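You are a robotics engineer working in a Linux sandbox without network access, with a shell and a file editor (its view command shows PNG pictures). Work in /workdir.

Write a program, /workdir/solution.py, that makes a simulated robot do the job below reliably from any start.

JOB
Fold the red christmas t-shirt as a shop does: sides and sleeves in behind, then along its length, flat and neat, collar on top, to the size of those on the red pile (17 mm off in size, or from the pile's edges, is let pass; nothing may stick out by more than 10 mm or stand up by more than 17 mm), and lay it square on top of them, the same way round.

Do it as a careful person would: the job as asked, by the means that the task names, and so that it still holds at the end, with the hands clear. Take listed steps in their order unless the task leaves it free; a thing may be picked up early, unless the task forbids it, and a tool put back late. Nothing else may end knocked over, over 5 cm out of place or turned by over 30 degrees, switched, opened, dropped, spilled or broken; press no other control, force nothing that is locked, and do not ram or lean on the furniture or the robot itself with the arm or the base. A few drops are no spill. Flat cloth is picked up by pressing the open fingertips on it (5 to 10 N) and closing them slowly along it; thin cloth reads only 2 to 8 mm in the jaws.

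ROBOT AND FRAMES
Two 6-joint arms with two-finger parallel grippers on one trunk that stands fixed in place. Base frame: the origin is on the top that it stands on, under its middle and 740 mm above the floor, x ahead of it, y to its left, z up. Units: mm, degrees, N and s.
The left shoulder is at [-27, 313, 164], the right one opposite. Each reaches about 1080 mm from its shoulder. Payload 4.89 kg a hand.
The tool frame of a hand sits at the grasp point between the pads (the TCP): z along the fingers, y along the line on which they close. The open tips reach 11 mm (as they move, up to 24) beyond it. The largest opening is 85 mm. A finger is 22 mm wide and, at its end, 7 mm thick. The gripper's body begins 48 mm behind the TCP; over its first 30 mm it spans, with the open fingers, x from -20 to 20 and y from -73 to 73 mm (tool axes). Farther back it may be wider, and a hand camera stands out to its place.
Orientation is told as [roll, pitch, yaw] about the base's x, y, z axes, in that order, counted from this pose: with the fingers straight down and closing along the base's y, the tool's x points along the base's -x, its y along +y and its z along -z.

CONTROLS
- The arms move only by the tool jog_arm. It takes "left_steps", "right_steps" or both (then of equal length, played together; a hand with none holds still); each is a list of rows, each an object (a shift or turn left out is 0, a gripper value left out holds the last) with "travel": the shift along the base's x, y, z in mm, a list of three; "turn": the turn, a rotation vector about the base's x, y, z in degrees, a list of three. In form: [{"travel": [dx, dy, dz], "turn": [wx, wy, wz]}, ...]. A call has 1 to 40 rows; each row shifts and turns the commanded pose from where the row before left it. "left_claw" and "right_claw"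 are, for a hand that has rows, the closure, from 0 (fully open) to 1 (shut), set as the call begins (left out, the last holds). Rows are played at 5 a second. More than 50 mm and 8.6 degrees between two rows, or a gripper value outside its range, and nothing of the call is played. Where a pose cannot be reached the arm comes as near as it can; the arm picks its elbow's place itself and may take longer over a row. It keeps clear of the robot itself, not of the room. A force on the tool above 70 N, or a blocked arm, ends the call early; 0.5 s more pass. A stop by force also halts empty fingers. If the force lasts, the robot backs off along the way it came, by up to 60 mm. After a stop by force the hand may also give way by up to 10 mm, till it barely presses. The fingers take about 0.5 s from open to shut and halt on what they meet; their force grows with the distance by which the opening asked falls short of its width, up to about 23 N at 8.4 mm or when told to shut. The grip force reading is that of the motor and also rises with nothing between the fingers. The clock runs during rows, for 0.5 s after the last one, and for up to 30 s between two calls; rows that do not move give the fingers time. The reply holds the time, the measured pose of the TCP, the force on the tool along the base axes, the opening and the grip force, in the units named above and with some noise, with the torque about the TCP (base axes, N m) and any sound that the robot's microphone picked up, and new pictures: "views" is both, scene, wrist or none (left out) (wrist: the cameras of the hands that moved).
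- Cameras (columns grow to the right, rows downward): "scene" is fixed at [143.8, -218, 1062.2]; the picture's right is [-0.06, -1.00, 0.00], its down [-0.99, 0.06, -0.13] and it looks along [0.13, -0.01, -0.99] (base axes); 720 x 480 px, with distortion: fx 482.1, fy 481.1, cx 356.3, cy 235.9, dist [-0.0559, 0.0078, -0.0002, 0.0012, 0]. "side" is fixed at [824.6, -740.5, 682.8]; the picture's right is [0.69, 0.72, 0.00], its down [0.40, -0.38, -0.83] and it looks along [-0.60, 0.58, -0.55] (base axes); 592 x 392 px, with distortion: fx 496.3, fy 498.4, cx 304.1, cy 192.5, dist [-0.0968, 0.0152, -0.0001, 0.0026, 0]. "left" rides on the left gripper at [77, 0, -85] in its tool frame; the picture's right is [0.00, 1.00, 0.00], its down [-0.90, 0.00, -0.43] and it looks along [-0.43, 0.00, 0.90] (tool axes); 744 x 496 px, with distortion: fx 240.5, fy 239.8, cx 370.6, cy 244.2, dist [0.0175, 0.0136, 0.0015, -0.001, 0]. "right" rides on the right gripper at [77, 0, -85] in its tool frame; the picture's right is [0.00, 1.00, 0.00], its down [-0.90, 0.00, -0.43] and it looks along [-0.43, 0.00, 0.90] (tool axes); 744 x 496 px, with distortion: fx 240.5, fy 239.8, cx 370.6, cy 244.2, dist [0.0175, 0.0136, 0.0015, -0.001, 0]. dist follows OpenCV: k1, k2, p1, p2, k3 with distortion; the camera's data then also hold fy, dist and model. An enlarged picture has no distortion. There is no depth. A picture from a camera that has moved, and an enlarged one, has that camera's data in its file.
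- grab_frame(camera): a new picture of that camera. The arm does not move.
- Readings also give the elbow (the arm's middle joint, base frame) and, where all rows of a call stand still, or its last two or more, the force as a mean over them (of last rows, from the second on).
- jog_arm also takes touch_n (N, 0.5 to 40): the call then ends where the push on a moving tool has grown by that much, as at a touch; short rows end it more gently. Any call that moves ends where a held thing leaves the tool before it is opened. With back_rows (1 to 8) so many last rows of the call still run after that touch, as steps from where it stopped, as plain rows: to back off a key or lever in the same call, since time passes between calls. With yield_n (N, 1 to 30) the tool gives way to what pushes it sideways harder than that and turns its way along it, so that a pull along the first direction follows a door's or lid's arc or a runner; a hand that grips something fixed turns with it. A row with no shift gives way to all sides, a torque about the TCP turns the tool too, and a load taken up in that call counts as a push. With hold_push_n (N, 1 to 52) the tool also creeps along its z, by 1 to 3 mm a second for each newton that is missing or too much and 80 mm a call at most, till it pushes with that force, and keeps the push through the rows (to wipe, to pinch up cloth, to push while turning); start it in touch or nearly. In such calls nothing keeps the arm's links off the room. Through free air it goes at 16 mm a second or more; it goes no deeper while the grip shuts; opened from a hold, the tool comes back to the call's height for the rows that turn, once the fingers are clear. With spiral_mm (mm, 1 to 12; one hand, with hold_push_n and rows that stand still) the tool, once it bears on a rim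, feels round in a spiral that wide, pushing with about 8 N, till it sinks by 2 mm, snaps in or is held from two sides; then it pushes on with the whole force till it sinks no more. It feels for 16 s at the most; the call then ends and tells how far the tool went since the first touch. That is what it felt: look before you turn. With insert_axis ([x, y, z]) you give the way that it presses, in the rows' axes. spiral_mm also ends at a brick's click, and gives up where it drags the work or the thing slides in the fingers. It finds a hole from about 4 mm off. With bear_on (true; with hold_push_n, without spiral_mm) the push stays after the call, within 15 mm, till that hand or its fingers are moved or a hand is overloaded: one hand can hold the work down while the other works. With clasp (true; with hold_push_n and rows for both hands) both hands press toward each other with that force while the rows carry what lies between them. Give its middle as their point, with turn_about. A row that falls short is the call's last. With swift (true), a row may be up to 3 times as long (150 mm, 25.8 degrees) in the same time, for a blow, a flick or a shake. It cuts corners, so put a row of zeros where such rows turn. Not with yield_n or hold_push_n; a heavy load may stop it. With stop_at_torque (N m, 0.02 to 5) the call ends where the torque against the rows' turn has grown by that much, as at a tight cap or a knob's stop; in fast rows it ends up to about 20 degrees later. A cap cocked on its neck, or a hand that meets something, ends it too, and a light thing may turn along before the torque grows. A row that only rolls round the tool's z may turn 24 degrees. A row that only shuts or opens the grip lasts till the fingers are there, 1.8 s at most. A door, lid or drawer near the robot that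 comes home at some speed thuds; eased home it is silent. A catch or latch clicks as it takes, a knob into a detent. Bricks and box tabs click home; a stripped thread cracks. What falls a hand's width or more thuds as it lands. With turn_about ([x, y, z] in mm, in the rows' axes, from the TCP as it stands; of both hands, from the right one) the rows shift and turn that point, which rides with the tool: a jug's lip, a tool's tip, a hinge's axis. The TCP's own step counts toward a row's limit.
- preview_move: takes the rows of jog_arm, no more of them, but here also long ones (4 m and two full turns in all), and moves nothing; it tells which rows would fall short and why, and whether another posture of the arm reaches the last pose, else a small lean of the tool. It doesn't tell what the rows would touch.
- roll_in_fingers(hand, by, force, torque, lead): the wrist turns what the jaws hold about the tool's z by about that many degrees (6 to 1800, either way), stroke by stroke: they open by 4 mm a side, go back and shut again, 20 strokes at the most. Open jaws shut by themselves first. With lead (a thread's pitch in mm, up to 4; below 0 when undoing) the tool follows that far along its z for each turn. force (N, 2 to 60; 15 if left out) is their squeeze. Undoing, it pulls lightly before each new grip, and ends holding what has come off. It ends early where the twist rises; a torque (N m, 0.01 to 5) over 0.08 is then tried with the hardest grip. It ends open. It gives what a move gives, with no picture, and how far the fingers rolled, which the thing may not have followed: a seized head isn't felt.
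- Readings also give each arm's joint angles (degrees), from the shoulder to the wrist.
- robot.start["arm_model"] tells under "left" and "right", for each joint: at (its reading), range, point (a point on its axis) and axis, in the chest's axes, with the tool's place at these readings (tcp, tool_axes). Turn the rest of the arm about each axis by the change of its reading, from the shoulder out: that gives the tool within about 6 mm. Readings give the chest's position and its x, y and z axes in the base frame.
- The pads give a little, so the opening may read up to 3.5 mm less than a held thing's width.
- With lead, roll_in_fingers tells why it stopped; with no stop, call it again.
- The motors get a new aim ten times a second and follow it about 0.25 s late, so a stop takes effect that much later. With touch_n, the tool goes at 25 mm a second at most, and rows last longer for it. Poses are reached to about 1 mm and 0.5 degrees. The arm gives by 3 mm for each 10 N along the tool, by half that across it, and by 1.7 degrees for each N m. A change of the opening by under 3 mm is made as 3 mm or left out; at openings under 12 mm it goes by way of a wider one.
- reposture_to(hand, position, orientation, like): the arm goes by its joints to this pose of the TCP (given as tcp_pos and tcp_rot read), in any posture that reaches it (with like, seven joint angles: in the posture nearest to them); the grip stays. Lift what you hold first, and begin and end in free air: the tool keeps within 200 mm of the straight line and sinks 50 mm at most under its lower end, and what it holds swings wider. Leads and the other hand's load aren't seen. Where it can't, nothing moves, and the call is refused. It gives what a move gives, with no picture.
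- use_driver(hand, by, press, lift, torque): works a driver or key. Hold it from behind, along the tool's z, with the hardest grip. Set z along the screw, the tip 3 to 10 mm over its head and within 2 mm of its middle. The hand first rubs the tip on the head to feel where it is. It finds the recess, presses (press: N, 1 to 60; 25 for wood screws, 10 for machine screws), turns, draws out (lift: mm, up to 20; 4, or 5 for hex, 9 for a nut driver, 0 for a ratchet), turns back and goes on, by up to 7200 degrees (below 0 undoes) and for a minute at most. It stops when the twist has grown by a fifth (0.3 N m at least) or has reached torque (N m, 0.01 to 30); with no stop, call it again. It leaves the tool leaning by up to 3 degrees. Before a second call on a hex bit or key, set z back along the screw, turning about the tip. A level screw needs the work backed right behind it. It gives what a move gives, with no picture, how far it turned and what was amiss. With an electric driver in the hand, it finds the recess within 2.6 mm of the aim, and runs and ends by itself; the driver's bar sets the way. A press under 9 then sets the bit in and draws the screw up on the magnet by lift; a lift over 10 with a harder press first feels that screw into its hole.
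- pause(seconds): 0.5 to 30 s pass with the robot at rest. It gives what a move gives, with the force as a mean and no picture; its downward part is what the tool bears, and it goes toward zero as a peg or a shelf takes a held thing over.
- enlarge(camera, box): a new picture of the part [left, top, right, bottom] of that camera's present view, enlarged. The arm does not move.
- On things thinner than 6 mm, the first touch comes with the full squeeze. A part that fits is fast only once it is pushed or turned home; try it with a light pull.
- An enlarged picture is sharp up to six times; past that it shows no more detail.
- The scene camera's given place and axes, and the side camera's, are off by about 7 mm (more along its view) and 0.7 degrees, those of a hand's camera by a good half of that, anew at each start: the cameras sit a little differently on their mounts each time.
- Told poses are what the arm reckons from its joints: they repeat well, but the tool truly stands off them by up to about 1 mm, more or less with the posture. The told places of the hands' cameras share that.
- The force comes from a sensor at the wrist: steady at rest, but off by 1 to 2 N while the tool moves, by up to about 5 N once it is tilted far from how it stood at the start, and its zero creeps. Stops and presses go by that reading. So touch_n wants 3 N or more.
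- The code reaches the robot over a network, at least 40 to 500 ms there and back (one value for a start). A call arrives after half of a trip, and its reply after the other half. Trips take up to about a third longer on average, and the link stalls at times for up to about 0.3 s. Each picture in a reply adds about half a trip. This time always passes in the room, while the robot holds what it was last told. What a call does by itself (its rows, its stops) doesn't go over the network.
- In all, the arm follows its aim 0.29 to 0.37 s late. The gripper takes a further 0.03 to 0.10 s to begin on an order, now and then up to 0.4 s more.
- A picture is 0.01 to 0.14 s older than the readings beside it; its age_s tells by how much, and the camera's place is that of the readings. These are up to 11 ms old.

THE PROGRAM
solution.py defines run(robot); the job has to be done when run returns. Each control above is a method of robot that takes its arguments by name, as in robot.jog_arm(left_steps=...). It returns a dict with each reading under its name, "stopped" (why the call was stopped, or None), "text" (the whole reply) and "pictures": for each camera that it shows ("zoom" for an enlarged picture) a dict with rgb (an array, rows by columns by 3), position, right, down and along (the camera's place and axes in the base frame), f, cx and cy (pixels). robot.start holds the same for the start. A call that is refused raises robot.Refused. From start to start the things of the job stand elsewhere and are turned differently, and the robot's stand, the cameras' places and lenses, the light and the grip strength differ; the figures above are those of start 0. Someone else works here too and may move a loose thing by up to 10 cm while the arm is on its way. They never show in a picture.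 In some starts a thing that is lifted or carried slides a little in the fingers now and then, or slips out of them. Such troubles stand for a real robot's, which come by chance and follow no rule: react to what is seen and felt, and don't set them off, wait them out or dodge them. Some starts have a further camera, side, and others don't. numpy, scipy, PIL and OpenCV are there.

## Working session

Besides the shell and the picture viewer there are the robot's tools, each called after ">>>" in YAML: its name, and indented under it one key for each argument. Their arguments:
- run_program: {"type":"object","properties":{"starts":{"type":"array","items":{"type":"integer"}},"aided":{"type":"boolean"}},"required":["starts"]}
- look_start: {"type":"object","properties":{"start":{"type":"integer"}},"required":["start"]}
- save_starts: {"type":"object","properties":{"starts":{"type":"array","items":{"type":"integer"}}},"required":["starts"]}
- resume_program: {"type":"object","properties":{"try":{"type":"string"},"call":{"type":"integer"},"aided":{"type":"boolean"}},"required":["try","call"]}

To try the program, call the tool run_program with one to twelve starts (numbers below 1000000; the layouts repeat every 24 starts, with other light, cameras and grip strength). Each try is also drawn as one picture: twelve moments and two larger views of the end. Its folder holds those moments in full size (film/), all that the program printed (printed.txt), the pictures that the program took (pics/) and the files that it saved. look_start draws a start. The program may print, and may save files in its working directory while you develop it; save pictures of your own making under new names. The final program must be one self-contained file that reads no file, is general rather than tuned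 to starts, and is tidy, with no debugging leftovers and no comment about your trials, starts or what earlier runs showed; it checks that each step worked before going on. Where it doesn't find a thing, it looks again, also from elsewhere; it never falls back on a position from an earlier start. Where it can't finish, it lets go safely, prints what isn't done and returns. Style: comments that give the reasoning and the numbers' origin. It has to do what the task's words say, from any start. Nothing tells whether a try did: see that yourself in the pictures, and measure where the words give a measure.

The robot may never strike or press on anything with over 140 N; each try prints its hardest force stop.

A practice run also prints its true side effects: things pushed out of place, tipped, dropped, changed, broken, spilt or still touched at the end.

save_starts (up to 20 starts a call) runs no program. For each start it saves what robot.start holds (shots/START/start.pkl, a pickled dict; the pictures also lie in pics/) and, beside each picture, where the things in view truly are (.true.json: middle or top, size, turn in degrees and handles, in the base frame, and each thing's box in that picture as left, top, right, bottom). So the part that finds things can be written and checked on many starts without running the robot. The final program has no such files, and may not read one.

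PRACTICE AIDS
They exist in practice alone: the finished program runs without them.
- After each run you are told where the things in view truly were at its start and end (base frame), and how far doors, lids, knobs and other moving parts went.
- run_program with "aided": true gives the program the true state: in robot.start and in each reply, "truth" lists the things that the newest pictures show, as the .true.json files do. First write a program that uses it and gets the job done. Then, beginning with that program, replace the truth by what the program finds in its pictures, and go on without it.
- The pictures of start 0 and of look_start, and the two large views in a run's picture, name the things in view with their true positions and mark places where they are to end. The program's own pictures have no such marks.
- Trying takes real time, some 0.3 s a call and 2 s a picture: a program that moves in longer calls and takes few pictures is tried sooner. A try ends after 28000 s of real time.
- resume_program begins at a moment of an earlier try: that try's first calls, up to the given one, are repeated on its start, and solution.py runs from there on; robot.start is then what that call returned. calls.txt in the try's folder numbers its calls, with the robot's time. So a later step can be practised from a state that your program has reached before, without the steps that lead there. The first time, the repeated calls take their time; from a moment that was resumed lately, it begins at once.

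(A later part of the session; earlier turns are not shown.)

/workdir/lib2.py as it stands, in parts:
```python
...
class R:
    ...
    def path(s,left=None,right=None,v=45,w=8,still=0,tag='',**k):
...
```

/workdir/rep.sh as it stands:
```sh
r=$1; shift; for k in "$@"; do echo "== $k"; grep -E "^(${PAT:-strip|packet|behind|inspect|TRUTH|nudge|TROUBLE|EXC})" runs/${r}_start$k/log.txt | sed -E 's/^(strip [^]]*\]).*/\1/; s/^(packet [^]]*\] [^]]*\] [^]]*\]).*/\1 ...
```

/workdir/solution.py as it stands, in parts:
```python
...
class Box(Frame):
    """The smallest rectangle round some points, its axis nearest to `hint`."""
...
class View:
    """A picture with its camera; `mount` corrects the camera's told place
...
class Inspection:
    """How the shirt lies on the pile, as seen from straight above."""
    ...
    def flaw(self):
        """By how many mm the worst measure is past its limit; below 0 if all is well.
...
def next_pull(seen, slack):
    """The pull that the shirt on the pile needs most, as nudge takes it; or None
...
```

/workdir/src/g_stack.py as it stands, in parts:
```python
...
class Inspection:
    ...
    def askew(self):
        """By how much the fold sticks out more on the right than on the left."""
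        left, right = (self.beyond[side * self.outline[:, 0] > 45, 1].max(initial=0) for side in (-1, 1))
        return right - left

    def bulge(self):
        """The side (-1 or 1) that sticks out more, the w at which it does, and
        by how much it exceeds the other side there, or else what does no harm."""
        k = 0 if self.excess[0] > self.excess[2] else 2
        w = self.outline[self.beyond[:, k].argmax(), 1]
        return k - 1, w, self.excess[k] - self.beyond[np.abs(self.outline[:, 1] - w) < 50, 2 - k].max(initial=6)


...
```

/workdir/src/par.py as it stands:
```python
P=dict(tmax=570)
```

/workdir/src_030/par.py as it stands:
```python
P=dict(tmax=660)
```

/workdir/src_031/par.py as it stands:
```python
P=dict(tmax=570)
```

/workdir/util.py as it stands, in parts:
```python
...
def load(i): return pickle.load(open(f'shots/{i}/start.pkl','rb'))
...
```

```bash
cd /workdir && sh build.sh && cat src/d_see.py
```

```text
# ---------------------------------------------------------------------------
# Seeing. Pictures are redrawn as maps of a level plane, in base coordinates.
# ---------------------------------------------------------------------------

CELL = 1.5                      # mm; about a hand camera's pixel from 360 mm
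MAP = np.stack(np.meshgrid(np.arange(-150, 720, CELL), np.arange(-680, 680, CELL), indexing="ij"), -1)
SPACING = 4.0                   # mm between the points of an outline


class Frame:
    """A place and a direction on the table: w counts along it, u to its right."""

    def __init__(self, origin, axis):
        self.origin, self.axis = np.array(origin, float), unit(axis)
        self.right = -across(self.axis)

    def __call__(self, u, w):
        return self.origin + np.multiply.outer(u, self.right) + np.multiply.outer(w, self.axis)

    def local(self, points):
        return (points - self.origin) @ np.stack([self.right, self.axis], -1)


class Box(Frame):
    """The smallest rectangle round some points, its axis nearest to `hint`."""

    def __init__(self, points, hint):
        turn = cv2.minAreaRect(points.astype(np.float32))[2]
        axes = heading(turn + 90.0 * np.arange(4))
        super().__init__((0, 0), axes[np.argmax(axes @ hint)])
        inside = self.local(points)
        self.origin = self(*(inside.min(0) + inside.max(0)) / 2)
        self.size = np.ptp(inside, axis=0)

    def corners(self, margin=0.0):
        return self(*(np.array([[-1, -1], [1, -1], [1, 1], [-1, 1]]) * (self.size / 2 + margin)).T)

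    def distance(self, points):
        """How far points lie outside the rectangle (below 0 inside)."""
        out = np.abs(self.local(points)) - self.size / 2
        return length(np.maximum(out, 0)) + np.minimum(out.max(-1), 0)


def cells(points):
    """Points as OpenCV wants them on a map."""
    return np.round((points - MAP[0, 0]) / CELL)[..., ::-1].astype(np.int32)


def filled(polygon):
    return cv2.fillPoly(np.zeros(MAP.shape[:2], np.uint8), [cells(polygon)], 1) > 0


def resampled(loop):
    """A closed line as evenly spaced points, anticlockwise."""
    if (across(loop) * np.roll(loop, -1, 0)).sum() < 0:
        loop = loop[::-1]
    loop = np.r_[loop, loop[:1]]
    arc = np.r_[0, np.cumsum(length(np.diff(loop, axis=0)))]
    steps = np.arange(0, arc[-1] - SPACING / 2, SPACING)
    return np.stack([np.interp(steps, arc, loop[:, k]) for k in (0, 1)], -1)


def outward(loop, reach=2):
    return -across(unit(np.roll(loop, -reach, 0) - np.roll(loop, reach, 0)))


def outlines(mask, least_area):
    """The outlines of a mask's patches, largest first."""
    found = cv2.findContours(mask.astype(np.uint8), cv2.RETR_EXTERNAL, cv2.CHAIN_APPROX_NONE)[0]
    loops = []
    for contour in sorted(found, key=cv2.contourArea, reverse=True):
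        if cv2.contourArea(contour) * CELL ** 2 >= least_area:
            loop = MAP[contour[:, 0, 1], contour[:, 0, 0]]
            loop = resampled(ndimage.gaussian_filter1d(loop, 1.0, axis=0, mode="wrap"))
            loops.append(loop + outward(loop) * CELL / 2)   # the contour runs through the last cells inside
    return loops


def redness(rgb):
    """About 0.7 on the cloth and near 0 on the table, in light and shade alike."""
    return (rgb[..., 0] - rgb[..., 1:].max(-1)) / (rgb[..., 0] + 8)


RED = 0.3                       # the redness of an even mix of cloth and table


class View:
    """A picture with its camera; `mount` corrects the camera's told place
    (mm) and axes (degrees), and `balls` are the robot's links at the time."""

    def __init__(self, picture, mount=np.zeros(6), balls=STAND_BALLS, radii=STAND_RADIUS):
        self.picture, self.balls, self.radii = picture, balls, radii
        axes = np.stack([picture[k] for k in ("right", "down", "along")], -1)
        self.place = picture["position"] + axes @ mount[:3]
        self.axes = axes @ Rotation.from_rotvec(mount[3:], degrees=True).as_matrix()
        self.maps = {}

    def pixels(self, points, z):
        p = self.picture
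        ray = (points - self.place[:2]) @ self.axes[:2] + (z - self.place[2]) * self.axes[2]
        x, y = (ray[..., k] / np.maximum(ray[..., 2], 1) for k in (0, 1))
        k1, k2, p1, p2, k3 = p.get("dist", np.zeros(5))
        r2 = np.minimum(x * x + y * y, 5)
        scale = 1 + r2 * (k1 + r2 * (k2 + r2 * k3))
        return (p["f"] * (x * scale + 2 * p1 * x * y + p2 * (r2 + 2 * x * x)) + p["cx"],
                p.get("fy", p["f"]) * (y * scale + p1 * (r2 + 2 * y * y) + 2 * p2 * x * y) + p["cy"])

    def map(self, z):
        """The colours of the plane at height z; black outside the picture."""
        if z not in self.maps:
            columns, rows = (np.float32(v) for v in self.pixels(MAP, z))
            rgb = cv2.remap(np.float32(self.picture["rgb"]), columns, rows, cv2.INTER_LINEAR)
            self.maps[z] = cv2.GaussianBlur(rgb, (0, 0), 0.8)
        return self.maps[z]

    def red(self, z):
        return ndimage.binary_opening(redness(self.map(z)) > RED)

    def shows(self, points, z):
        """Whether points are in the picture and not behind the robot."""
        columns, rows = self.pixels(points, z)
        height, width = self.picture["rgb"].shape[:2]
        rays = np.c_[points, np.full(len(points), z)] - self.place
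        balls = self.balls - self.place
        depth = unit(rays) @ balls.T
        hidden = ((depth > self.radii + 40) & (depth < length(rays)[:, None])
                  & (length(balls) ** 2 - depth ** 2 < self.radii ** 2)).any(1)
        return ~hidden & (columns > 5) & (columns < width - 5) & (rows > 5) & (rows < height - 5)

    def onto(self, points, z, new_z):
        """Where points of the map at height z lie if they truly are at new_z."""
        return self.place[:2] + (points - self.place[:2]) * (new_z - self.place[2]) / (z - self.place[2])

    def trees(self, z):
        """The middles of the printed trees: green patches on a white disc."""
        rgb = self.map(z)
        green = (rgb[..., 1] - rgb[..., 0]) / (rgb[..., 1] + 8) > 0.13
        green &= rgb[..., 1] > rgb[..., 2]
        labels, count = ndimage.label(ndimage.binary_closing(ndimage.binary_opening(green), iterations=5))
        areas = np.bincount(labels.ravel()) * CELL ** 2
        return [MAP[labels == k].mean(0) for k in range(1, count + 1) if 500 < areas[k] < 5000]


# ---------------------------------------------------------------------------
# The shirt and the pile
# ---------------------------------------------------------------------------

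# Half of the shirt as it lies flat, measured in pictures: u from its middle
# line, w from its hem.
HEM_CORNER, ARMPIT, CUFF_CORNER = np.array([160.0, 0]), np.array([162.0, 257]), np.array([200.0, 250])
SLEEVE_TIP, SHOULDER, NECK = np.array([243.0, 338]), np.array([130.0, 400]), np.array([47.0, 437])
HALF = np.array([HEM_CORNER, ARMPIT, CUFF_CORNER, SLEEVE_TIP, SHOULDER, NECK, (25, 429), (0, 427)])
PATTERN = resampled(np.r_[HALF, HALF[-2::-1] * (-1, 1)])
PRINT_RADIUS, PRINT_W = 67.0, 280.0
FOLDED = np.array([182.0, 222.0])   # only to know the pile by; its size is then measured


def find_pile(view, z):
    """Among the printed trees, the one that a red rectangle surrounds best:
    (score from 0 to 1, the tree's place, the rectangle), or None."""
    u, w = (g.ravel() for g in np.meshgrid(np.arange(-125, 126, 6.0), np.arange(-145, 146, 6.0)))
    tree_w = -55.0                  # the tree lies this far from the pile's middle, away from the collar
    out = np.maximum(np.abs(u) - FOLDED[0] / 2, np.abs(w) - FOLDED[1] / 2)
    disc = np.hypot(u, w - tree_w) - PRINT_RADIUS
    inside, outside = (out < -6) & (disc > 6) & (w < 90), (out > 8) | (disc < -8)
    red, best = view.red(z), None
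    for tree in view.trees(z):
        for turn in range(0, 360, 4):
            frame = Frame(tree - tree_w * heading(turn), heading(turn))
            column, row = np.clip(cells(frame(u, w)), 0, np.array(red.shape[::-1]) - 1).T
            score = red[row, column][inside].mean() - red[row, column][outside].mean()
            if best is None or score > best[0]:
                best = score, tree, frame
    if best is None:
        return None
    return best[0], best[1], Box(best[2](*(FOLDED / 2 * [[-1, -1], [1, -1], [1, 1], [-1, 1]]).T), best[2].axis)


def depth_in(loop, points):
    """How far points lie inside an outline (below 0 outside)."""
    distance, nearest = spatial.cKDTree(loop).query(points)
    return distance * np.sign(((loop[nearest] - points) * outward(loop)[nearest]).sum(-1))


CLOTH_Z = 3.0                   # the height of a flat shirt's outline


class Sight:
    """The shirt in one picture: its outline, and which points of it are true
    edges rather than the end of what shows."""

    def __init__(self, view, red, outline, seen):
        self.view, self.red, self.outline, self.seen = view, red, outline, seen
        self.middle = MAP[filled(outline)].mean(0)
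        self.search, self.normals = spatial.cKDTree(outline), outward(outline)
        self.frame = self.off = None

    def compare(self, model, frame):
        """For each point of a model outline: its place, the nearest point of
        this outline, and how far off that is (99 if it is no such edge)."""
        points = frame(*model.T)
        off, nearest = self.search.query(points)
        facing = ((frame(*outward(model).T) - frame.origin) * self.normals[nearest]).sum(1)
        return points, nearest, np.where(self.seen[nearest] & (facing > 0.7), off, 99)

    def settle(self, model, frame, part=1.0):
        """Shift and turn a frame till that part of the model lies on the outline."""
        for tolerance in (20, 14, 10, 7, 7):
            points, nearest, off = self.compare(model, frame)
            weight, normal = part * np.exp(-(off / tolerance) ** 2 / 2), self.normals[nearest]
            middle = np.average(points, 0, part + np.zeros(len(points)))
            rows = np.c_[normal, (across(points - middle) * normal).sum(1) / 200]
            error = ((self.outline[nearest] - points) * normal).sum(1)
            step = np.linalg.solve((rows.T * weight) @ rows + 0.5 * np.eye(3), (rows.T * weight) @ error)
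            frame = Frame(frame.origin + step[:2] + across(frame.origin - middle) * step[2] / 200,
                          frame.axis + across(frame.axis) * step[2] / 200)
        return frame

    def find(self, model, part, frame):
        """Where a part of a model outline lies, near a frame; and the share of it that agrees."""
        frames = [self.settle(model, Frame(frame(0, w), frame.axis), part) for w in (0, -20, 20)]
        return max(((f, (self.compare(model, f)[2][part] < 6).mean()) for f in frames), key=lambda found: found[1])

    def guesses(self):
        """Frames in which 160 mm of the outline look like the pattern round a corner."""
        window, count = np.arange(-20, 21), len(self.outline)
        pieces = (self.outline @ (1, 1j))[(np.arange(count)[:, None] + window) % count]
        middles = pieces.mean(1)
        pieces = pieces - middles[:, None]
        for corner in [c * (side, 1) for c in (HEM_CORNER, SLEEVE_TIP, NECK) for side in (-1, 1)]:
            piece = (PATTERN @ (1, 1j))[(np.argmin(length(PATTERN - corner)) + window) % len(PATTERN)]
            match = pieces @ np.conj(piece - piece.mean())
            misfit = (np.abs(pieces) ** 2).sum(1) - 2 * np.abs(match)
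            dips = np.flatnonzero(misfit == ndimage.minimum_filter1d(misfit, 15, mode="wrap"))
            for k in dips[np.argsort(misfit[dips])][:4]:
                turn = match[k] / abs(match[k])
                origin = middles[k] - turn * piece.mean()
                yield Frame((origin.real, origin.imag), (-turn.imag, turn.real))

    def fit(self, flat_x, guesses):
        """Lay the flat pattern on the outline so that as much of it as possible
        agrees. Only between the two flat_x need the cloth lie flat."""
        self.seen = self.seen & (self.outline[:, 0] > flat_x[0])

        def score(frame):
            points, _, off = self.compare(PATTERN, frame)
            stray = depth_in(PATTERN, frame.local(self.outline)) < -25
            missing = (depth_in(self.outline, points) < -20) & (points[:, 0] > flat_x[0] + 30) & (points[:, 0] < flat_x[1])
            return np.exp(-(off / 8) ** 2 / 2).sum() - 0.3 * stray.sum() - 0.4 * missing.sum()

        self.frame = max((self.settle(PATTERN, guess) for guess in guesses), key=score)
        self.off = self.compare(PATTERN, self.frame)[2]
        snap_sight(self)  # DEV

    def agreement(self, part):
        """The share of a part of the pattern that the outline follows."""
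        return (self.off[part] < 9).sum() / max(len(self.off[part]), 1)

    def print_shows(self, frame):
        """Whether the cloth is not all red where the print would be."""
        inside = ndimage.binary_erosion(filled(self.outline), iterations=5)
        inside &= length(MAP - frame(0, PRINT_W)) < PRINT_RADIUS + 10
        return (inside & ~self.red).sum() * CELL ** 2 > 120

    def hem(self, flat_from, expected):
        """A straight edge from whose ends two sides run off squarely, the
        trunk's width apart, can only be the hem. Gives those ends, or None.
        Where the hem is expected to show, it may be less straight and square."""
        line, count = self.outline, len(self.outline)
        sharp = self.sharpness(8)
        corners = np.flatnonzero((sharp == ndimage.maximum_filter1d(sharp, 13, mode="wrap")) & (sharp > 7))
        found = []
        for i, j in itertools.permutations(corners, 2):
            frame = Frame(line[i], across(line[j] - line[i]))
            bow = np.abs(frame.local(line[np.arange(i, i + (j - i) % count) % count])[:, 1]).max()
            # Room is left for a turned corner, and for pleats along the trunk; for
            # deeper ones where the cloth is known not to be bunched up.
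            pleats = 58 if min(line[i, 0], line[j, 0]) > flat_from + 80 > 0 else 30
            # The sides are followed for 100 mm, or for 70 if they run into bunched cloth.
            for last in (26, 18):
                sides = frame.local(line[np.array([i - np.arange(8, last), j + np.arange(8, last)]) % count])
                doubt = bow + 1.5 * np.abs(angle(sides[:, -1] - sides[:, 0]) - 90).max()
                width = sides[1, :, 0].mean() - sides[0, :, 0].mean()
                if doubt < (55 if expected else 29) and -pleats < width - 2 * HEM_CORNER[0] < 12:
                    found.append((doubt, i, j))
        return line[list(min(found)[1:])] if found else None

    def sharpness(self, reach):
        """How far each point stands out from the chord between its neighbours."""
        chord = (np.roll(self.outline, reach, 0) + np.roll(self.outline, -reach, 0)) / 2
        return ((self.outline - chord) * self.normals).sum(1)

    def tip(self, k):
        """Outline point k as a tip: its place and the way into the cloth."""
        near = self.outline[(k + np.arange(-12, 13)) % len(self.outline)]
        return self.outline[k], unit(near.mean(0) - self.outline[k])

    def farthest(self, direction, near, reach):
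        """The outline's tip in a direction, within reach of a place; or None."""
        close = length(self.outline - near) < reach
        if close.any():
            return self.tip(np.argmax(np.where(close, self.outline @ direction, -np.inf)))
        return None

    def corner(self, local):
        """The outline's tip at a corner of the pattern, if that corner lies flat."""
        place, near = self.frame(*local), length(PATTERN - local) < 50
        tip = self.farthest(self.frame(*unit(local - (0, 200))) - self.frame.origin, place, 50)
        if tip is None or not self.seen.any():
            return None
        # A pleat may have shifted the corner; it then still has the pattern's shape.
        off = spatial.cKDTree(self.outline[self.seen]).query(self.frame(*PATTERN[near].T) + tip[0] - place)[0]
        return tip if self.agreement(near) > 0.6 or (off < 8).mean() > 0.85 else None

    def tips(self):
        """The outline's tips, those that stand out most first."""
        score = length(self.outline - self.middle) + 2 * self.sharpness(10)
        score = np.where(ndimage.minimum_filter1d(self.seen, 5, mode="wrap"), score, 0)
        peaks = np.flatnonzero((score == ndimage.maximum_filter1d(score, 21, mode="wrap")) & (score > 0))
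        return [self.tip(k) for k in peaks[np.argsort(-score[peaks])]]
```

```bash
cd /workdir && cat > t34.py <<'EOF'
import sys,glob,pickle,numpy as np,os,types
os.makedirs('/tmp/x_start1',exist_ok=True); sys.path.insert(0,'/workdir'); os.chdir('/tmp/x_start1')
import solution as S
S.log=S.snap=S.log_truth=S.save_final=lambda *a,**k:None
for a in sys.argv[1:]:
    run,k=a.split(':')
    for f in sorted(glob.glob(f'/workdir/runs/{run}_start{k}/w*_final.pkl'))[:4]:
        pic,place,axes,corners,axis,top,tree=pickle.load(open(f,'rb'))
        v=S.View(pic); v.place,v.axes=place,axes
        t=types.SimpleNamespace(pile=S.Box(corners,axis),top=top,look=lambda *a:v)
        s=S.Inspection(t); p=S.next_pull(s,4)
        print(k,s.excess.round(),s.tree.round(),'flaw %.1f askew %.0f'%(s.flaw(),s.askew()),np.round(s.bulge()),'->',p and np.round(np.r_[p[0],p[1],p[2]]))
EOF
python3 t34.py 031:124 031:136 031:128 031:139 031:130 031:120 031:137 031:142 031:125 030:104 030:102 030:96 030:110
```

```text
124 [ 3. 26. 18. -6.] [  3. -87.] flaw 17.7 askew -8 [   1. -112.   12.] -> [-13.  18.   0.  39.   0.]
124 [ 3. 16. 19.  7.] [  1. -54.] flaw 4.6 askew -10 [  1. -96.  13.] -> [ 12. -72. -28.   0.  -3.]
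124 [ 3. 17. 10.  1.] [ -8. -56.] flaw 2.5 askew -10 [  1. -51.   4.] -> [-16.  49.   0.  16.   0.]
124 [ 4. 18. 10.  1.] [ -6. -57.] flaw 3.9 askew -10 [  1. -52.   4.] -> [-15.  48.   0.  17.   0.]
136 [29. 12. -1. -2.] [-24. -99.] flaw 30.4 askew -2 [  -1. -114.   23.] -> [-3.  6.  0. 45.  0.]
136 [35.  6.  2. -2.] [-26. -84.] flaw 21.4 askew 3 [  -1. -104.   29.] -> [ 4. 21.  0. 36.  0.]
136 [39. -0. -1. -2.] [-27. -67.] flaw 25.1 askew 0 [ -1. -89.  33.] -> [-12. -72.  28.   0.   0.]
136 [22.  8.  5. -2.] [-10. -72.] flaw 8.3 askew -8 [ -1. -49.  16.] -> [-12. -49.  28.   0.  -2.]
128 [11. 11.  6. -1.] [ 19. -67.] flaw -2.1 askew -11 [-1. 72.  5.] -> [-12.  55.  17.   0.  -3.]
128 [19.  2.  3. -1.] [ -0. -67.] flaw 5.2 askew -2 [ -1. -36.  13.] -> [-12. -36.  28.   0.  -1.]
128 [14. 10.  6. -1.] [ 11. -70.] flaw 0.6 askew -10 [ -1. -26.   8.] -> [-12. -26.  21.   0.  -3.]
128 [14.  6.  6.  1.] [ 13. -61.] flaw -0.3 askew -6 [-1. -9.  8.] -> [-12.  -9.  20.   0.  -2.]
139 [ 6. 26.  2. -6.] [ -6. -87.] flaw 18.3 askew 2 [  -1. -100.   -0.] -> [ 3. 18.  0. 40.  0.]
139 [ 7. 23.  0. -6.] [ -4. -70.] flaw 8.5 askew 4 [  -1. -104.    1.] -> [ 6. 35.  0. 25.  0.]
139 [ 8. 18. -1. -3.] [ -5. -59.] flaw 4.2 askew 3 [ -1. -96.   2.] -> [ 5. 46.  0. 21.  0.]
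139 [ 6. 19. -2. -3.] [ -5. -61.] flaw 5.2 askew 3 [ -1. -92.   0.] -> [ 4. 44.  0. 21.  0.]
130 [11. 24. 10. -0.] [ 33. -87.] flaw 18.5 askew -24 [-1. 58.  2.] -> [-25.  18.   0.  40.   0.]
130 [11. 12. 11.  5.] [ 33. -61.] flaw 6.6 askew -12 [ 1. 59.  0.] -> [-19.  44.   0.  12.   0.]
130 [14. -1. 19.  0.] [ 12. -66.] flaw 4.8 askew 0 [ 1. 77. 11.] -> [ 12.  55. -26.   0.   0.]
130 [32. -4. 19.  0.] [ -2. -69.] flaw 17.9 askew 0 [ -1. -91.  26.] -> [-12. -72.  28.   0.   0.]
120 [18. 10. 10. -0.] [-12. -78.] flaw 8.6 askew 10 [ -1. -85.  12.] -> [15. 27.  0. 29.  0.]
120 [17.  7.  9. 12.] [-11. -63.] flaw 3.5 askew 7 [ -1. -74.  11.] -> [-12. -72.  26.   0.   2.]
120 [ 8.  6. 11.  8.] [ -1. -64.] flaw -2.8 askew 6 [1. 9. 5.] -> [ 12.   9. -16.   0.   2.]
120 [ 8.  3. 13. 14.] [ -2. -57.] flaw -0.0 askew 3 [ 1. 11.  7.] -> [ 12.  11. -19.   0.   1.]
137 [ 1.  5.  5. 14.] [ 13. -46.] flaw -0.3 askew -5 [  1. -12.  -1.] -> [ 13. -61.   0. -14.   0.]
137 [4. 7. 2. 4.] [  1. -57.] flaw -6.9 askew -7 [ -1. -40.  -2.] -> None
137 [4. 9. 3. 4.] [  3. -56.] flaw -5.4 askew -9 [-1.  3. -2.] -> None
142 [11.  1.  6. -1.] [ -1. -56.] flaw -0.9 askew -1 [ -1. -27.   5.] -> [-12. -27.  17.   0.  -0.]
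142 [11.  3.  5. -1.] [ -3. -59.] flaw -2.6 askew -3 [ -1. -33.   5.] -> [-12. -33.  16.   0.  -1.]
125 [-3. 12.  3. -1.] [ 17. -92.] flaw 22.9 askew -12 [  1. -73.  -3.] -> [-17.  13.   0.  45.   0.]
125 [-4. 10.  3. -2.] [ 19. -67.] flaw -2.5 askew -7 [  1. -57.  -3.] -> [-10.  38.   0.  16.   0.]
125 [17.  5. -2. -2.] [ -0. -68.] flaw 2.5 askew -4 [ -1. -83.  11.] -> [-12. -72.  25.   0.  -1.]
125 [12.  5. -2. -2.] [ 10. -68.] flaw -0.4 askew -5 [  -1. -102.    6.] -> [-12. -72.  18.   0.  -2.]
104 [ 4. 21. 11. -1.] [ 25. -64.] flaw 7.1 askew -21 [  1. -24.   5.] -> [ 12. -24. -16.   0.  -6.]
104 [ 6. 13. 12.  9.] [ 23. -52.] flaw -1.4 askew -12 [  1. -13.   6.] -> [ 12. -13. -17.   0.  -4.]
104 [ 5. 14. 12.  9.] [ 22. -54.] flaw -0.4 askew -14 [  1. -17.   6.] -> [ 12. -17. -18.   0.  -4.]
104 [ 5. 15. 12.  7.] [ 22. -55.] flaw 0.7 askew -14 [  1. -18.   6.] -> [ 12. -18. -18.   0.  -4.]
102 [14. 19.  2. -3.] [ -9. -74.] flaw 5.5 askew 11 [ -1. -97.   8.] -> [-12. -72.  20.   0.   3.]
102 [14. 14.  3. 12.] [ -9. -51.] flaw -0.4 askew 11 [ -1. -90.   8.] -> [-12. -72.  20.   0.   3.]
102 [12. 14.  3. 12.] [ -9. -54.] flaw -0.5 askew 8 [ -1. -93.   6.] -> [-12. -72.  18.   0.   2.]
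102 [12. 15.  4. 10.] [ -8. -54.] flaw 0.9 askew 8 [ -1. -91.   6.] -> [-12. -72.  18.   0.   2.]
96 [12. 10.  9.  5.] [-14. -80.] flaw 11.3 askew 10 [ -1. -89.   6.] -> [15. 25.  0. 32.  0.]
96 [13.  4.  9.  5.] [-14. -61.] flaw -1.0 askew 4 [ -1. -82.   7.] -> [-12. -72.  19.   0.   1.]
96 [13.  2. 10. 10.] [-13. -57.] flaw -1.3 askew 2 [ -1. -79.   7.] -> [-12. -72.  19.   0.   1.]
96 [13.  4. 10. 10.] [-14. -59.] flaw -1.4 askew 4 [ -1. -79.   7.] -> [-12. -72.  19.   0.   1.]
110 [ 7. 25.  3. -2.] [  -9. -101.] flaw 32.3 askew 2 [-1. 57.  1.] -> [ 3.  4.  0. 45.  0.]
110 [ 5. -6.  4. 15.] [-10. -44.] flaw 5.9 askew 0 [ -1. -21.  -1.] -> [-10. -59.   0. -15.   0.]
110 [ 6. -6.  4.  9.] [ -9. -53.] flaw 6.5 askew 0 [ -1. -30.   0.] -> None
110 [ 6. -6.  4.  8.] [ -9. -53.] flaw 6.0 askew 0 [ -1. -25.  -0.] -> None
```

```bash
cd /workdir && sed -i 's/2 - k\].max(initial=6)/2 - k].max(initial=7)/' src/g_stack.py && echo 'P=dict(tmax=1100)' > src/par.py && sh build.sh && sh dry.sh 16 4 8 12; tail -n 12 /tmp/f_start8/log.txt | cut -c1-160; rm -rf src_032; cp -r src src_032
```

```text
16 t 300.2 22.7 cost [0, 0, 0, 6, 2, 0, 0, 3, 4]
    | carry 19 14 0 143 [[-10, -8], [9, -8]] [[-24, 2], [-41, 31]] [[-13, -1], [-26, 32]] [[-9, -4], [-17, 25]] [[-6, -7], [-11, 20]] [84, 80, 80, 81] | aside -12.4 0.0
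4 t 312.4 27.9 cost [2, 0, 0, 21, 6, 1, 2, 1, 3, 0, 0]
    | carry 19 14 0 3 [[2, -8], [2, -8]] [[0, -9], [-1, 0]] [[0, -10], [0, 0]] [[0, -13], [0, 0]] [[1, -18], [0, 0]] [-118, 62, -118, 62] | aside -0.1 14.7
8 t 292.2 26.8 cost [4, 0, 0, 8, 2, 2, 0, 0, 0]
    | carry 19 14 0 22 [[-10, -8], [10, -8]] [[-1, 3], [-6, -29]] [[-3, 3], [-9, -32]] [[-8, 4], [-23, -38]] [[-10, 4], [-28, -36]] [85, 85, 85, 85] | aside -3.9 -10.0
12 t 308.4 28.4 cost [0, 0, 0, 13, 0, 0, 3, 1, 4, 0, 0]
    | carry 19 14 0 3 [[1, -8], [-1, -8]] [[-1, -6], [-1, -4]] [[-2, -7], [-1, -6]] [[-5, -9], [-2, -8]] [[-8, -12], [-3, -11]] [-105, 75, -105, 75] | aside -0.98 16.5
   drag/press 279.7 | [63,-200,45,-5,-4,0] F[0,0,0] 30.0/0 | [357,-610,260,0,3,-8] F[0,0,0] 85.0/0
   drag/press 280.6 | [63,-200,42,-5,-4,0] F[0,0,0] 30.0/0 | [357,-610,260,0,3,-8] F[0,0,0] 85.0/0
   drag/press 281.5 | [63,-200,39,-5,-4,0] F[0,0,0] 30.0/0 | [357,-610,260,0,3,-8] F[0,0,0] 85.0/0
   drag/press 282.4 | [63,-200,38,-5,-4,0] F[0,0,0] 30.0/0 | [357,-610,260,0,3,-8] F[0,0,0] 85.0/0
   drag/mv 283.3 | [63,-200,38,-5,-4,0] F[0,0,0] 30.0/0 | [357,-610,260,0,3,-8] F[0,0,0] 85.0/0
   drag/mv 284.4 | [63,-200,88,-5,-4,0] F[0,0,0] 30.0/0 | [362,-626,260,0,3,-8] F[0,0,0] 85.0/0
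   __init__/look 289.5 | [342,567,260,-5,8,-6] F[0,0,0] 30.0/0 | [271,-204,300,0,17,1] F[0,0,0] 85.0/0
inspect [-3, -7.2, -3.6, -0.8] [[-0.6, -47.1]] -1.0 0.0 [-1, 75.6, -10]
snap 17 final top None
RESULT -1.0
   <module> 292.2 | [340,567,260,-5,0,0] F[0,0,0] 30.0/0 | [340,-567,260,0,1,0] F[0,0,0] 85.0/0
real 27.4 26.8
```

>>> run_program:
  starts: [148,160,152,154,163,158,151,156,153,159,162,155]
  aided: true

```text
start 148: the program ran to its end; ended at 590 s after 371 calls; force stops 0; side effects: none; picture: runs/032_start148/film.png
truly, at the start (base frame, mm): red christmas t-shirt middle [137.0, -179.0, 26.0], its own corners (two of the hem, then the upper outer ends) [[121.0, -167.0, 1.0], [138.0, -232.0, 1.0], [149.0, -273.0, 5.0], [94.0, -90.0, 1.0]], the middle of its top edge [105.0, -289.0, 1.0], 24% lying open
truly, at the end (base frame, mm): red christmas t-shirt middle [230.0, 195.0, 53.0], its own corners (two of the hem, then the upper outer ends) [[129.0, 213.0, 51.0], [162.0, 255.0, 48.0], [229.0, 284.0, 54.0], [190.0, 220.0, 54.0]], the middle of its top edge [122.0, 237.0, 43.0], 26% lying open
The shirt lies folded and square on the pile.

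start 160: the program ran to its end; ended at 1684 s after 2751 calls; force stops 0; side effects: none; picture: runs/032_start160/film.png
truly, at the start (base frame, mm): red christmas t-shirt middle [257.0, 42.0, 26.0], its own corners (two of the hem, then the upper outer ends) [[276.0, 43.0, 1.0], [222.0, 82.0, 1.0], [187.0, 106.0, 5.0], [347.0, 2.0, 1.0]], the middle of its top edge [210.0, 147.0, 1.0], 24% lying open; folded red t-shirt middle [267.0, -276.0, 31.0], turned -99.0 degrees; folded red t-shirt middle [277.0, -279.0, 10.0], turned -101.0 degrees
truly, at the end (base frame, mm): red christmas t-shirt middle [240.0, -253.0, 59.0], its own corners (two of the hem, then the upper outer ends) [[346.0, -248.0, 62.0], [308.0, -311.0, 56.0], [262.0, -314.0, 56.0], [314.0, -230.0, 56.0]], the middle of its top edge [329.0, -297.0, 58.0], 24% lying open; folded red t-shirt middle [267.0, -276.0, 31.0], turned -99.0 degrees; folded red t-shirt middle [277.0, -279.0, 10.0], turned -101.0 degrees
in: there is no free way
Trying again: there is no free way
Trying again: there is no free way
Trying again: there is no free way
Trying again: there is no free way
Trying again: there is no free way
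Trying again: there is no free way
Trying again: there is no free way
Trying again: there is no free way
Trying again: there is no free way
Trying again: there is no free way
Trying again: there is no free way
Trying again: there is no free way
Trying again: there is no free way
Trying again: there is no free way
Trying again: there is no free way
Starting over: the shirt does not come to lie flat
Trying again: there is no free way
Trying again: there is no free way
Trying again: there is no free way
Trying again: there is no free way
Trying again: there is no free way
Trying again: there is no free way
Trying again: there is no free way
Trying again: there is no free way
Trying again: there is no free way
Trying again: there is no free way
Trying again: there is no free way
Trying again: there is no free way
Trying again: there is no free way
Trying again: there is no free way
Trying again: there is no free way
Trying again: there is no free way
Trying again: there is no free way
Trying again: there is no free way
Trying again: there is no free way
Trying again: there is no free way
Trying again: there is no free way
Trying again: there is no free way
Trying again: there is no free way
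Trying again: there is no free way
Trying again: there is no free way
Starting over: the shirt does not come to lie flat
Trying again: there is no free way
Trying again: there is no free way
Trying again: there is no free way
Trying again: there is no free way
Trying again: there is no free way
Trying again: there is no free way
Trying again: there is no free way
Trying again: there is no free way
Trying again: there is no free way
Trying again: there is no free way
Trying again: there is no free way
Trying again: there is no free way
Trying again: there is no free way
Trying again: there is no free way
Trying again: there is no free way
Trying again: there is no free way
Trying again: there is no free way
Trying again: there is no free way
Trying again: there is no free way
Trying again: there is no free way
Trying again: there is no free way
Trying again: there is no free way
Trying again: there is no free way
Trying again: there is no free way
Trying again: there is no free way
Starting over: the shirt does not come to lie flat
Not done: the shirt does not come to lie flat.

start 152: the program ran to its end; ended at 561 s after 358 calls; force stops 0; side effects: none; picture: runs/032_start152/film.png
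truly, at the start (base frame, mm): red christmas t-shirt middle [227.0, 110.0, 26.0], its own corners (two of the hem, then the upper outer ends) [[243.0, 100.0, 1.0], [221.0, 163.0, 1.0], [206.0, 202.0, 5.0], [278.0, 25.0, 1.0]], the middle of its top edge [248.0, 223.0, 1.0], 24% lying open
truly, at the end (base frame, mm): red christmas t-shirt middle [131.0, -203.0, 54.0], its own corners (two of the hem, then the upper outer ends) [[218.0, -186.0, 56.0], [214.0, -266.0, 51.0], [180.0, -277.0, 51.0], [169.0, -156.0, 50.0]], the middle of its top edge [242.0, -212.0, 43.0], 28% lying open
The shirt lies folded and square on the pile.

start 154: the program ran to its end; ended at 1103 s after 674 calls; force stops 0; side effects: none; picture: runs/032_start154/film.png
truly, at the start (base frame, mm): red christmas t-shirt middle [186.0, 91.0, 26.0], its own corners (two of the hem, then the upper outer ends) [[204.0, 85.0, 1.0], [167.0, 141.0, 1.0], [144.0, 176.0, 5.0], [255.0, 21.0, 1.0]], the middle of its top edge [180.0, 206.0, 1.0], 24% lying open
truly, at the end (base frame, mm): red christmas t-shirt middle [405.0, 127.0, 13.0], its own corners (two of the hem, then the upper outer ends) [[436.0, 206.0, 18.0], [374.0, 198.0, 14.0], [341.0, 202.0, 12.0], [479.0, 159.0, 11.0]], the middle of its top edge [420.0, 248.0, 2.0], 28% lying open; folded red t-shirt middle [119.0, -204.0, 31.0], turned -63.0 degrees; folded red t-shirt middle [125.0, -199.0, 10.0], turned -66.0 degrees
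Starting over: the shirt does not lie square on the pile

start 163: the program ran to its end; ended at 365 s after 260 calls; force stops 0; side effects: none; picture: runs/032_start163/film.png
truly, at the start (base frame, mm): red christmas t-shirt middle [165.0, -84.0, 26.0], its own corners (two of the hem, then the upper outer ends) [[148.0, -74.0, 1.0], [172.0, -137.0, 1.0], [187.0, -176.0, 5.0], [112.0, 0.0, 1.0]], the middle of its top edge [146.0, -197.0, 1.0], 24% lying open; folded red t-shirt middle [297.0, 217.0, 31.0], turned 88.0 degrees; folded red t-shirt middle [287.0, 216.0, 10.0], turned 85.0 degrees
truly, at the end (base frame, mm): red christmas t-shirt middle [318.0, 215.0, 55.0], its own corners (two of the hem, then the upper outer ends) [[231.0, 203.0, 48.0], [246.0, 252.0, 48.0], [279.0, 289.0, 52.0], [266.0, 181.0, 54.0]], the middle of its top edge [201.0, 224.0, 43.0], 26% lying open; folded red t-shirt middle [297.0, 217.0, 31.0], turned 88.0 degrees
The shirt lies folded and square on the pile.

start 158: the program ran to its end; ended at 1016 s after 670 calls; force stops 0; side effects: none; picture: runs/032_start158/film.png
truly, at the start (base frame, mm): red christmas t-shirt middle [238.0, 142.0, 26.0], its own corners (two of the hem, then the upper outer ends) [[257.0, 142.0, 1.0], [204.0, 183.0, 1.0], [170.0, 208.0, 5.0], [327.0, 99.0, 1.0]], the middle of its top edge [194.0, 248.0, 1.0], 24% lying open
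truly, at the end (base frame, mm): red christmas t-shirt middle [241.0, -277.0, 55.0], its own corners (two of the hem, then the upper outer ends) [[313.0, -226.0, 47.0], [321.0, -282.0, 47.0], [266.0, -329.0, 50.0], [247.0, -222.0, 66.0]], the middle of its top edge [358.0, -255.0, 43.0], 27% lying open; folded red t-shirt middle [255.0, -271.0, 31.0], turned -73.0 degrees; folded red t-shirt middle [261.0, -261.0, 10.0], turned -76.0 degrees
Starting over: the shirt does not lie square on the pile
The shirt lies folded and square on the pile.

start 151: the program ran to its end; ended at 515 s after 295 calls; force stops 0; side effects: none; picture: runs/032_start151/film.png
truly, at the start (base frame, mm): red christmas t-shirt middle [176.0, -181.0, 26.0], its own corners (two of the hem, then the upper outer ends) [[158.0, -178.0, 1.0], [201.0, -229.0, 1.0], [228.0, -261.0, 5.0], [99.0, -120.0, 1.0]], the middle of its top edge [196.0, -295.0, 1.0], 24% lying open; folded red t-shirt middle [218.0, 152.0, 31.0], turned 65.0 degrees; folded red t-shirt middle [209.0, 148.0, 10.0], turned 62.0 degrees
truly, at the end (base frame, mm): red christmas t-shirt middle [232.0, 146.0, 53.0], its own corners (two of the hem, then the upper outer ends) [[138.0, 176.0, 50.0], [166.0, 215.0, 51.0], [216.0, 210.0, 53.0], [172.0, 142.0, 61.0]], the middle of its top edge [137.0, 191.0, 49.0], 27% lying open
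The shirt lies folded and square on the pile.

start 156: the program ran to its end; ended at 444 s after 281 calls; force stops 0; side effects: none; picture: runs/032_start156/film.png
truly, at the start (base frame, mm): red christmas t-shirt middle [267.0, -135.0, 26.0], its own corners (two of the hem, then the upper outer ends) [[253.0, -122.0, 1.0], [261.0, -189.0, 1.0], [267.0, -230.0, 5.0], [236.0, -42.0, 1.0]], the middle of its top edge [221.0, -241.0, 1.0], 24% lying open; folded red t-shirt middle [277.0, 292.0, 31.0], turned 75.0 degrees
truly, at the end (base frame, mm): red christmas t-shirt middle [291.0, 285.0, 53.0], its own corners (two of the hem, then the upper outer ends) [[196.0, 289.0, 50.0], [231.0, 335.0, 47.0], [267.0, 356.0, 51.0], [229.0, 249.0, 51.0]], the middle of its top edge [178.0, 316.0, 43.0], 27% lying open; folded red t-shirt middle [277.0, 292.0, 31.0], turned 75.0 degrees; folded red t-shirt middle [268.0, 292.0, 10.0], turned 73.0 degrees
The shirt lies folded and square on the pile.

start 153: the program ran to its end; ended at 1101 s after 643 calls; force stops 1, the hardest at 81 N; side effects: xmas tee is still touched; picture: runs/032_start153/film.png
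truly, at the start (base frame, mm): red christmas t-shirt middle [218.0, 116.0, 26.0], its own corners (two of the hem, then the upper outer ends) [[235.0, 108.0, 1.0], [206.0, 168.0, 1.0], [188.0, 206.0, 5.0], [277.0, 37.0, 1.0]], the middle of its top edge [228.0, 231.0, 1.0], 24% lying open
truly, at the end (base frame, mm): red christmas t-shirt middle [283.0, 51.0, 11.0], its own corners (two of the hem, then the upper outer ends) [[361.0, 224.0, 2.0], [244.0, 241.0, 6.0], [394.0, 26.0, 3.0], [343.0, -73.0, 4.0]], the middle of its top edge [212.0, -81.0, 28.0], 50% lying open; folded red t-shirt middle [144.0, -224.0, 10.0], turned -92.0 degrees; folded red t-shirt middle [134.0, -227.0, 31.0], turned -90.0 degrees
Starting over: the shirt does not lie square on the pile
Starting over: the packet is not of the pile's size
Trying again: a move ended early: stopped in row 13 (left hand): the force on the tool passed its limit at 81 N (the readings are from after the stop) (hand on the other arm); the commanded pose is now the measured one

start 159: the program ran to its end; ended at 1102 s after 656 calls; force stops 0; side effects: none; picture: runs/032_start159/film.png
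truly, at the start (base frame, mm): red christmas t-shirt middle [184.0, 138.0, 26.0], its own corners (two of the hem, then the upper outer ends) [[202.0, 133.0, 1.0], [162.0, 187.0, 1.0], [137.0, 220.0, 5.0], [257.0, 72.0, 1.0]], the middle of its top edge [172.0, 252.0, 1.0], 24% lying open
truly, at the end (base frame, mm): red christmas t-shirt middle [114.0, -200.0, 56.0], its own corners (two of the hem, then the upper outer ends) [[184.0, -168.0, 57.0], [204.0, -221.0, 48.0], [153.0, -181.0, 66.0], [126.0, -130.0, 50.0]], the middle of its top edge [226.0, -173.0, 43.0], 26% lying open; folded red t-shirt middle [131.0, -199.0, 31.0], turned -81.0 degrees; folded red t-shirt middle [142.0, -187.0, 10.0], turned -84.0 degrees
Starting over: the packet is not of the pile's size
Starting over: the packet is not of the pile's size

start 162: the program ran to its end; ended at 494 s after 331 calls; force stops 0; side effects: none; picture: runs/032_start162/film.png
truly, at the start (base frame, mm): red christmas t-shirt middle [191.0, 17.0, 26.0], its own corners (two of the hem, then the upper outer ends) [[208.0, 11.0, 1.0], [173.0, 68.0, 1.0], [151.0, 103.0, 5.0], [258.0, -55.0, 1.0]], the middle of its top edge [188.0, 132.0, 1.0], 24% lying open
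truly, at the end (base frame, mm): red christmas t-shirt middle [71.0, -211.0, 54.0], its own corners (two of the hem, then the upper outer ends) [[149.0, -157.0, 49.0], [151.0, -223.0, 50.0], [140.0, -265.0, 51.0], [112.0, -147.0, 52.0]], the middle of its top edge [180.0, -189.0, 43.0], 27% lying open
The shirt lies folded and square on the pile.

start 155: the program ran to its end; ended at 853 s after 632 calls; force stops 0; side effects: none; picture: runs/032_start155/film.png
truly, at the start (base frame, mm): red christmas t-shirt middle [206.0, 66.0, 26.0], its own corners (two of the hem, then the upper outer ends) [[220.0, 53.0, 1.0], [211.0, 120.0, 1.0], [205.0, 161.0, 5.0], [238.0, -27.0, 1.0]], the middle of its top edge [251.0, 172.0, 1.0], 24% lying open; folded red t-shirt middle [197.0, -207.0, 31.0], turned -83.0 degrees; folded red t-shirt middle [209.0, -198.0, 10.0], turned -86.0 degrees
truly, at the end (base frame, mm): red christmas t-shirt middle [187.0, -212.0, 53.0], its own corners (two of the hem, then the upper outer ends) [[280.0, -162.0, 51.0], [283.0, -230.0, 55.0], [237.0, -297.0, 49.0], [222.0, -144.0, 51.0]], the middle of its top edge [295.0, -212.0, 49.0], 27% lying open
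Starting over: the shirt does not lie square on the pile
The shirt lies folded and square on the pile.
```

```bash
cd /workdir && PAT="strip|packet|aside|drag|inspect|TRUTH|TROUBLE|EXC|RESULT|first" sh rep.sh 032 148 152 163 151 156 162 | sed -E 's/TRUTH corners (\[\[.*\]\]) thick ([0-9.]+) neck.*/  T \1 \2/' | cut -c1-130
```

```text
== 148
first [83.3, 92.5] [7, 9]
strip [183.5, 443.6]
packet [185.4, 229.3] [-87.2, 92.3] 1.0 [-86.7, 89.4]
aside -0.12 14.5
inspect [12.6, 20.4, 2.3, -6.5] [[2.8, -88]] 19.0 -8.4 [-1, 36.4, 5.6]
  T [[89, -117], [81, 87], [-90, 78], [-74, -128]] 37.0
drag [-12.5, 17] [0, 40.7] 0.0
inspect [11.1, 7.2, 4.7, 1.6] [[0.7, -61.8]] -2.9 -5.4 [-1, 54.6, 4.1]
  T [[89, -108], [82, 90], [-93, 82], [-75, -112]] 38.0
drag [-12, 54.6] [14.5, 0] -1.61
inspect [2.5, 5.8, 6, 2.6] [[4.5, -61.2]] -5.8 -3.3 [1, 18.9, -1]
  T [[90, -110], [86, 88], [-91, 83], [-75, -111]] 38.0
drag [-5, 43.8] [0, 9.9] 0.0
inspect [3.2, 4.5, 6.5, 3.2] [[4.4, -58.4]] -4.5 -3.4 [1, 22.4, -0.5]
  T [[90, -109], [86, 88], [-91, 83], [-74, -110]] 37.0
drag [0, 89.6] [0, 4] 0.0
  T [[90, -109], [87, 88], [-91, 83], [-75, -109]] 37.0
drag [0, -85] [0, 0] 0.0
drag [0, -82] [0, 0] 0.0
inspect [2.4, 8.3, 7.1, 9.4] [[5.1, -61.1]] -4.6 -5.0 [1, 26.6, 0.1]
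  T [[90, -110], [87, 88], [-91, 83], [-72, -111]] 34.0
RESULT -4.6
== 152
first [81.6, 88.7] [7, 9]
strip [191.6, 438.3]
packet [190.7, 239.6] [-95, 95.4] 1.0 [-87.1, 92.7]
aside -4.3 -10.0
inspect [6.7, 19.4, 8.6, -1.4] [[-2.4, -75.8]] 6.8 -8.3 [1, -6.2, 1.6]
  T [[84, -100], [96, 79], [-92, 72], [-87, -120]] 45.0
drag [-12.5, 29.2] [0, 26.6] 0.0
inspect [7.5, 19.4, 8.6, -1.4] [[-2.6, -74.3]] 5.4 -8.2 [1, -10, 1.2]
  T [[84, -100], [95, 79], [-91, 74], [-87, -120]] 37.0
drag [-12.2, 30.7] [0, 24.9] 0.0
inspect [7, 16.1, 8.8, -1.6] [[-3.8, -67.3]] 2.1 -6.5 [1, 8.6, 1.8]
  T [[84, -100], [96, 79], [-90, 76], [-88, -116]] 37.0
drag [-9.8, 37.7] [0, 19.5] 0.0
inspect [6.6, 14, 8.9, -0.8] [[-4.2, -64.2]] -0.01 -4.8 [1, -9.8, 1.9]
  T [[84, -99], [96, 79], [-90, 78], [-88, -115]] 37.0
drag [-7.2, 40.8] [0, 18.6] 0.0
inspect [7.1, 13.5, 8.9, -1.5] [[-4.4, -62.4]] -0.54 -4.5 [1, -10, 1.8]
  T [[84, -99], [95, 80], [-84, 86], [-88, -114]] 38.0
drag [-6.7, 42.6] [0, 19.4] 0.0
inspect [7, 12, 8.8, -1.5] [[-4.3, -60.7]] -2.0 -4.2 [1, -7.7, 1.7]
  T [[84, -99], [95, 80], [-84, 87], [-89, -112]] 38.0
drag [-6.4, 44.3] [0, 18.7] 0.0
inspect [7.1, 10.6, 8.7, -0.7] [[-4.4, -59]] -3.4 -3.8 [1, -9.3, 1.7]
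  T [[84, -98], [95, 80], [-84, 88], [-89, -111]] 38.0
drag [0, 89] [0, 4] 0.0
  T [[84, -98], [95, 80], [-88, 89], [-89, -111]] 38.0
drag [0, -85] [0, 0] 0.0
drag [0, -82] [0, 0] 0.0
inspect [7.6, 11.7, 8.6, -0.7] [[-4.7, -63.2]] -2.3 -3.8 [1, -7.6, 1.1]
  T [[74, -109], [95, 80], [-87, 88], [-89, -113]] 32.0
RESULT -2.3
== 163
first [87.5, 90.2] [7, 9]
strip [179.5, 452.6]
packet [182.7, 233.9] [-88, 86.8] 1.0 [-85.6, 86.3]
aside -0.19 20.0
inspect [5.9, 16.2, -1.3, -7.2] [[-3.1, -79.8]] 10.8 5.5 [-1, -98.5, -1.1]
  T [[75, -122], [86, 66], [-79, 83], [-94, -109]] 39.0
drag [8.2, 25.2] [0, 31.2] 0.0
inspect [6.3, 9.1, -1.4, -1.1] [[-2, -62]] -4.9 2.8 [-1, -86.8, -0.7]
  T [[75, -116], [78, 85], [-88, 80], [-93, -103]] 37.0
drag [4.3, 43] [0, 10.7] 0.0
inspect [6.3, 7.7, -1.3, 1.3] [[-1.4, -59.2]] -6.3 1.6 [-1, -84.8, -0.7]
  T [[75, -114], [77, 88], [-84, 84], [-93, -102]] 36.0
drag [0, 88.8] [0, 4] 0.0
  T [[75, -114], [78, 89], [-84, 86], [-93, -102]] 36.0
drag [0, -85] [0, 0] 0.0
drag [0, -82] [0, 0] 0.0
inspect [4.5, 12.1, 0.1, 0.3] [[-1.5, -64.1]] -1.85 2.9 [-1, -97.4, -2.5]
  T [[75, -117], [77, 86], [-87, 81], [-93, -105]] 35.0
RESULT -1.85
== 151
first [88.9, 93] [7, 9]
strip [184.7, 442.7]
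packet [191.1, 230.2] [-95.6, 95] 0.96 [-87.4, 91.3]
aside -0.4 16.4
inspect [7.4, 11.8, 5.3, -5.5] [[-8.3, -75.8]] 6.8 6.8 [-1, -84.6, 0.4]
  T [[90, -117], [95, 75], [-78, 91], [-97, -107]] 44.0
drag [10.2, 29.2] [0, 26.7] 0.0
inspect [7.8, 7.7, 5.3, 0.5] [[-6.5, -59.6]] -6.2 7.7 [-1, -70.8, 0.8]
  T [[89, -114], [97, 77], [-79, 92], [-97, -102]] 34.0
drag [0, 88.4] [0, 4] 0.0
  T [[89, -114], [97, 77], [-79, 92], [-97, -102]] 32.0
drag [0, -85] [0, 0] 0.0
drag [0, -82] [0, 0] 0.0
inspect [6.7, 9.4, 5.3, -1.1] [[-5.4, -61]] -4.6 6.0 [-1, -94.7, -0.3]
  T [[88, -116], [97, 77], [-79, 92], [-97, -102]] 32.0
RESULT -4.6
== 156
first [90.6, 89.5] [7, 9]
strip [179.3, 446.2]
packet [186, 232] [-93, 89.4] 0.95 [-85.5, 86.4]
aside -0.98 16.2
inspect [7.2, 18.1, -0.6, -6.8] [[-7.5, -89.6]] 20.6 8.9 [-1, -105, 0.2]
  T [[82, -124], [84, 71], [-84, 90], [-93, -117]] 39.0
drag [13.3, 15.4] [0, 42.5] 0.0
inspect [9.2, 6.6, 0.1, 2.6] [[-5.7, -57.1]] -4.8 6.6 [-1, -86.8, 2.2]
  T [[82, -115], [88, 78], [-88, 89], [-91, -104]] 39.0
drag [0, 90.9] [0, 4] 0.0
  T [[82, -115], [88, 78], [-88, 90], [-90, -104]] 39.0
drag [0, -85] [0, 0] 0.0
drag [0, -82] [0, 0] 0.0
inspect [5.9, 8.3, 0.7, 7.3] [[-3.9, -59.4]] -5.7 7.1 [-1, -87.5, -1.1]
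  T [[82, -116], [88, 78], [-87, 89], [-90, -107]] 37.0
RESULT -5.7
== 162
first [88.9, 95.9] [7, 9]
strip [181.8, 437]
packet [183.9, 233.5] [-88.3, 91.6] 1.0 [-85.8, 86.1]
aside -4.1 -10.0
inspect [0.1, 22.8, 7.2, 0] [[4.7, -79.5]] 10.5 -22.8 [1, 14.2, 0.2]
  T [[-87, -120], [84, -103], [87, 75], [-92, 72]] 39.0
drag [-25, 25.5] [0, 30.9] 0.0
inspect [4.2, 9.8, 10.9, 1.3] [[4.4, -62.6]] -3.1 -9.8 [1, 5.9, 3.9]
  T [[-93, -107], [81, -100], [84, 97], [-92, 77]] 38.0
drag [-14.7, 42.4] [0, 11.4] 0.0
inspect [6.3, 5.9, 11.8, 4.6] [[4.2, -59.1]] -2.2 -5.9 [1, 9.5, 4.8]
  T [[-93, -105], [80, -99], [85, 96], [-67, 109]] 39.0
drag [12, 9.5] [-15.6, 0] -1.76
inspect [8.1, 6.5, 5.1, 6] [[-1.5, -59]] -5.9 -6.5 [-1, -104.1, 1.1]
  T [[-95, -107], [78, -99], [82, 96], [-77, 109]] 39.0
drag [0, 89] [0, 4] 0.0
  T [[-95, -107], [77, -97], [82, 96], [-77, 109]] 40.0
drag [0, -85] [0, 0] 0.0
drag [0, -82] [0, 0] 0.0
inspect [7.4, 8.9, 5.5, 7] [[-0.3, -56.8]] -5.1 -8.8 [-1, -106.2, 0.4]
  T [[-94, -108], [78, -101], [83, 96], [-77, 107]] 35.0
RESULT -5.1
```

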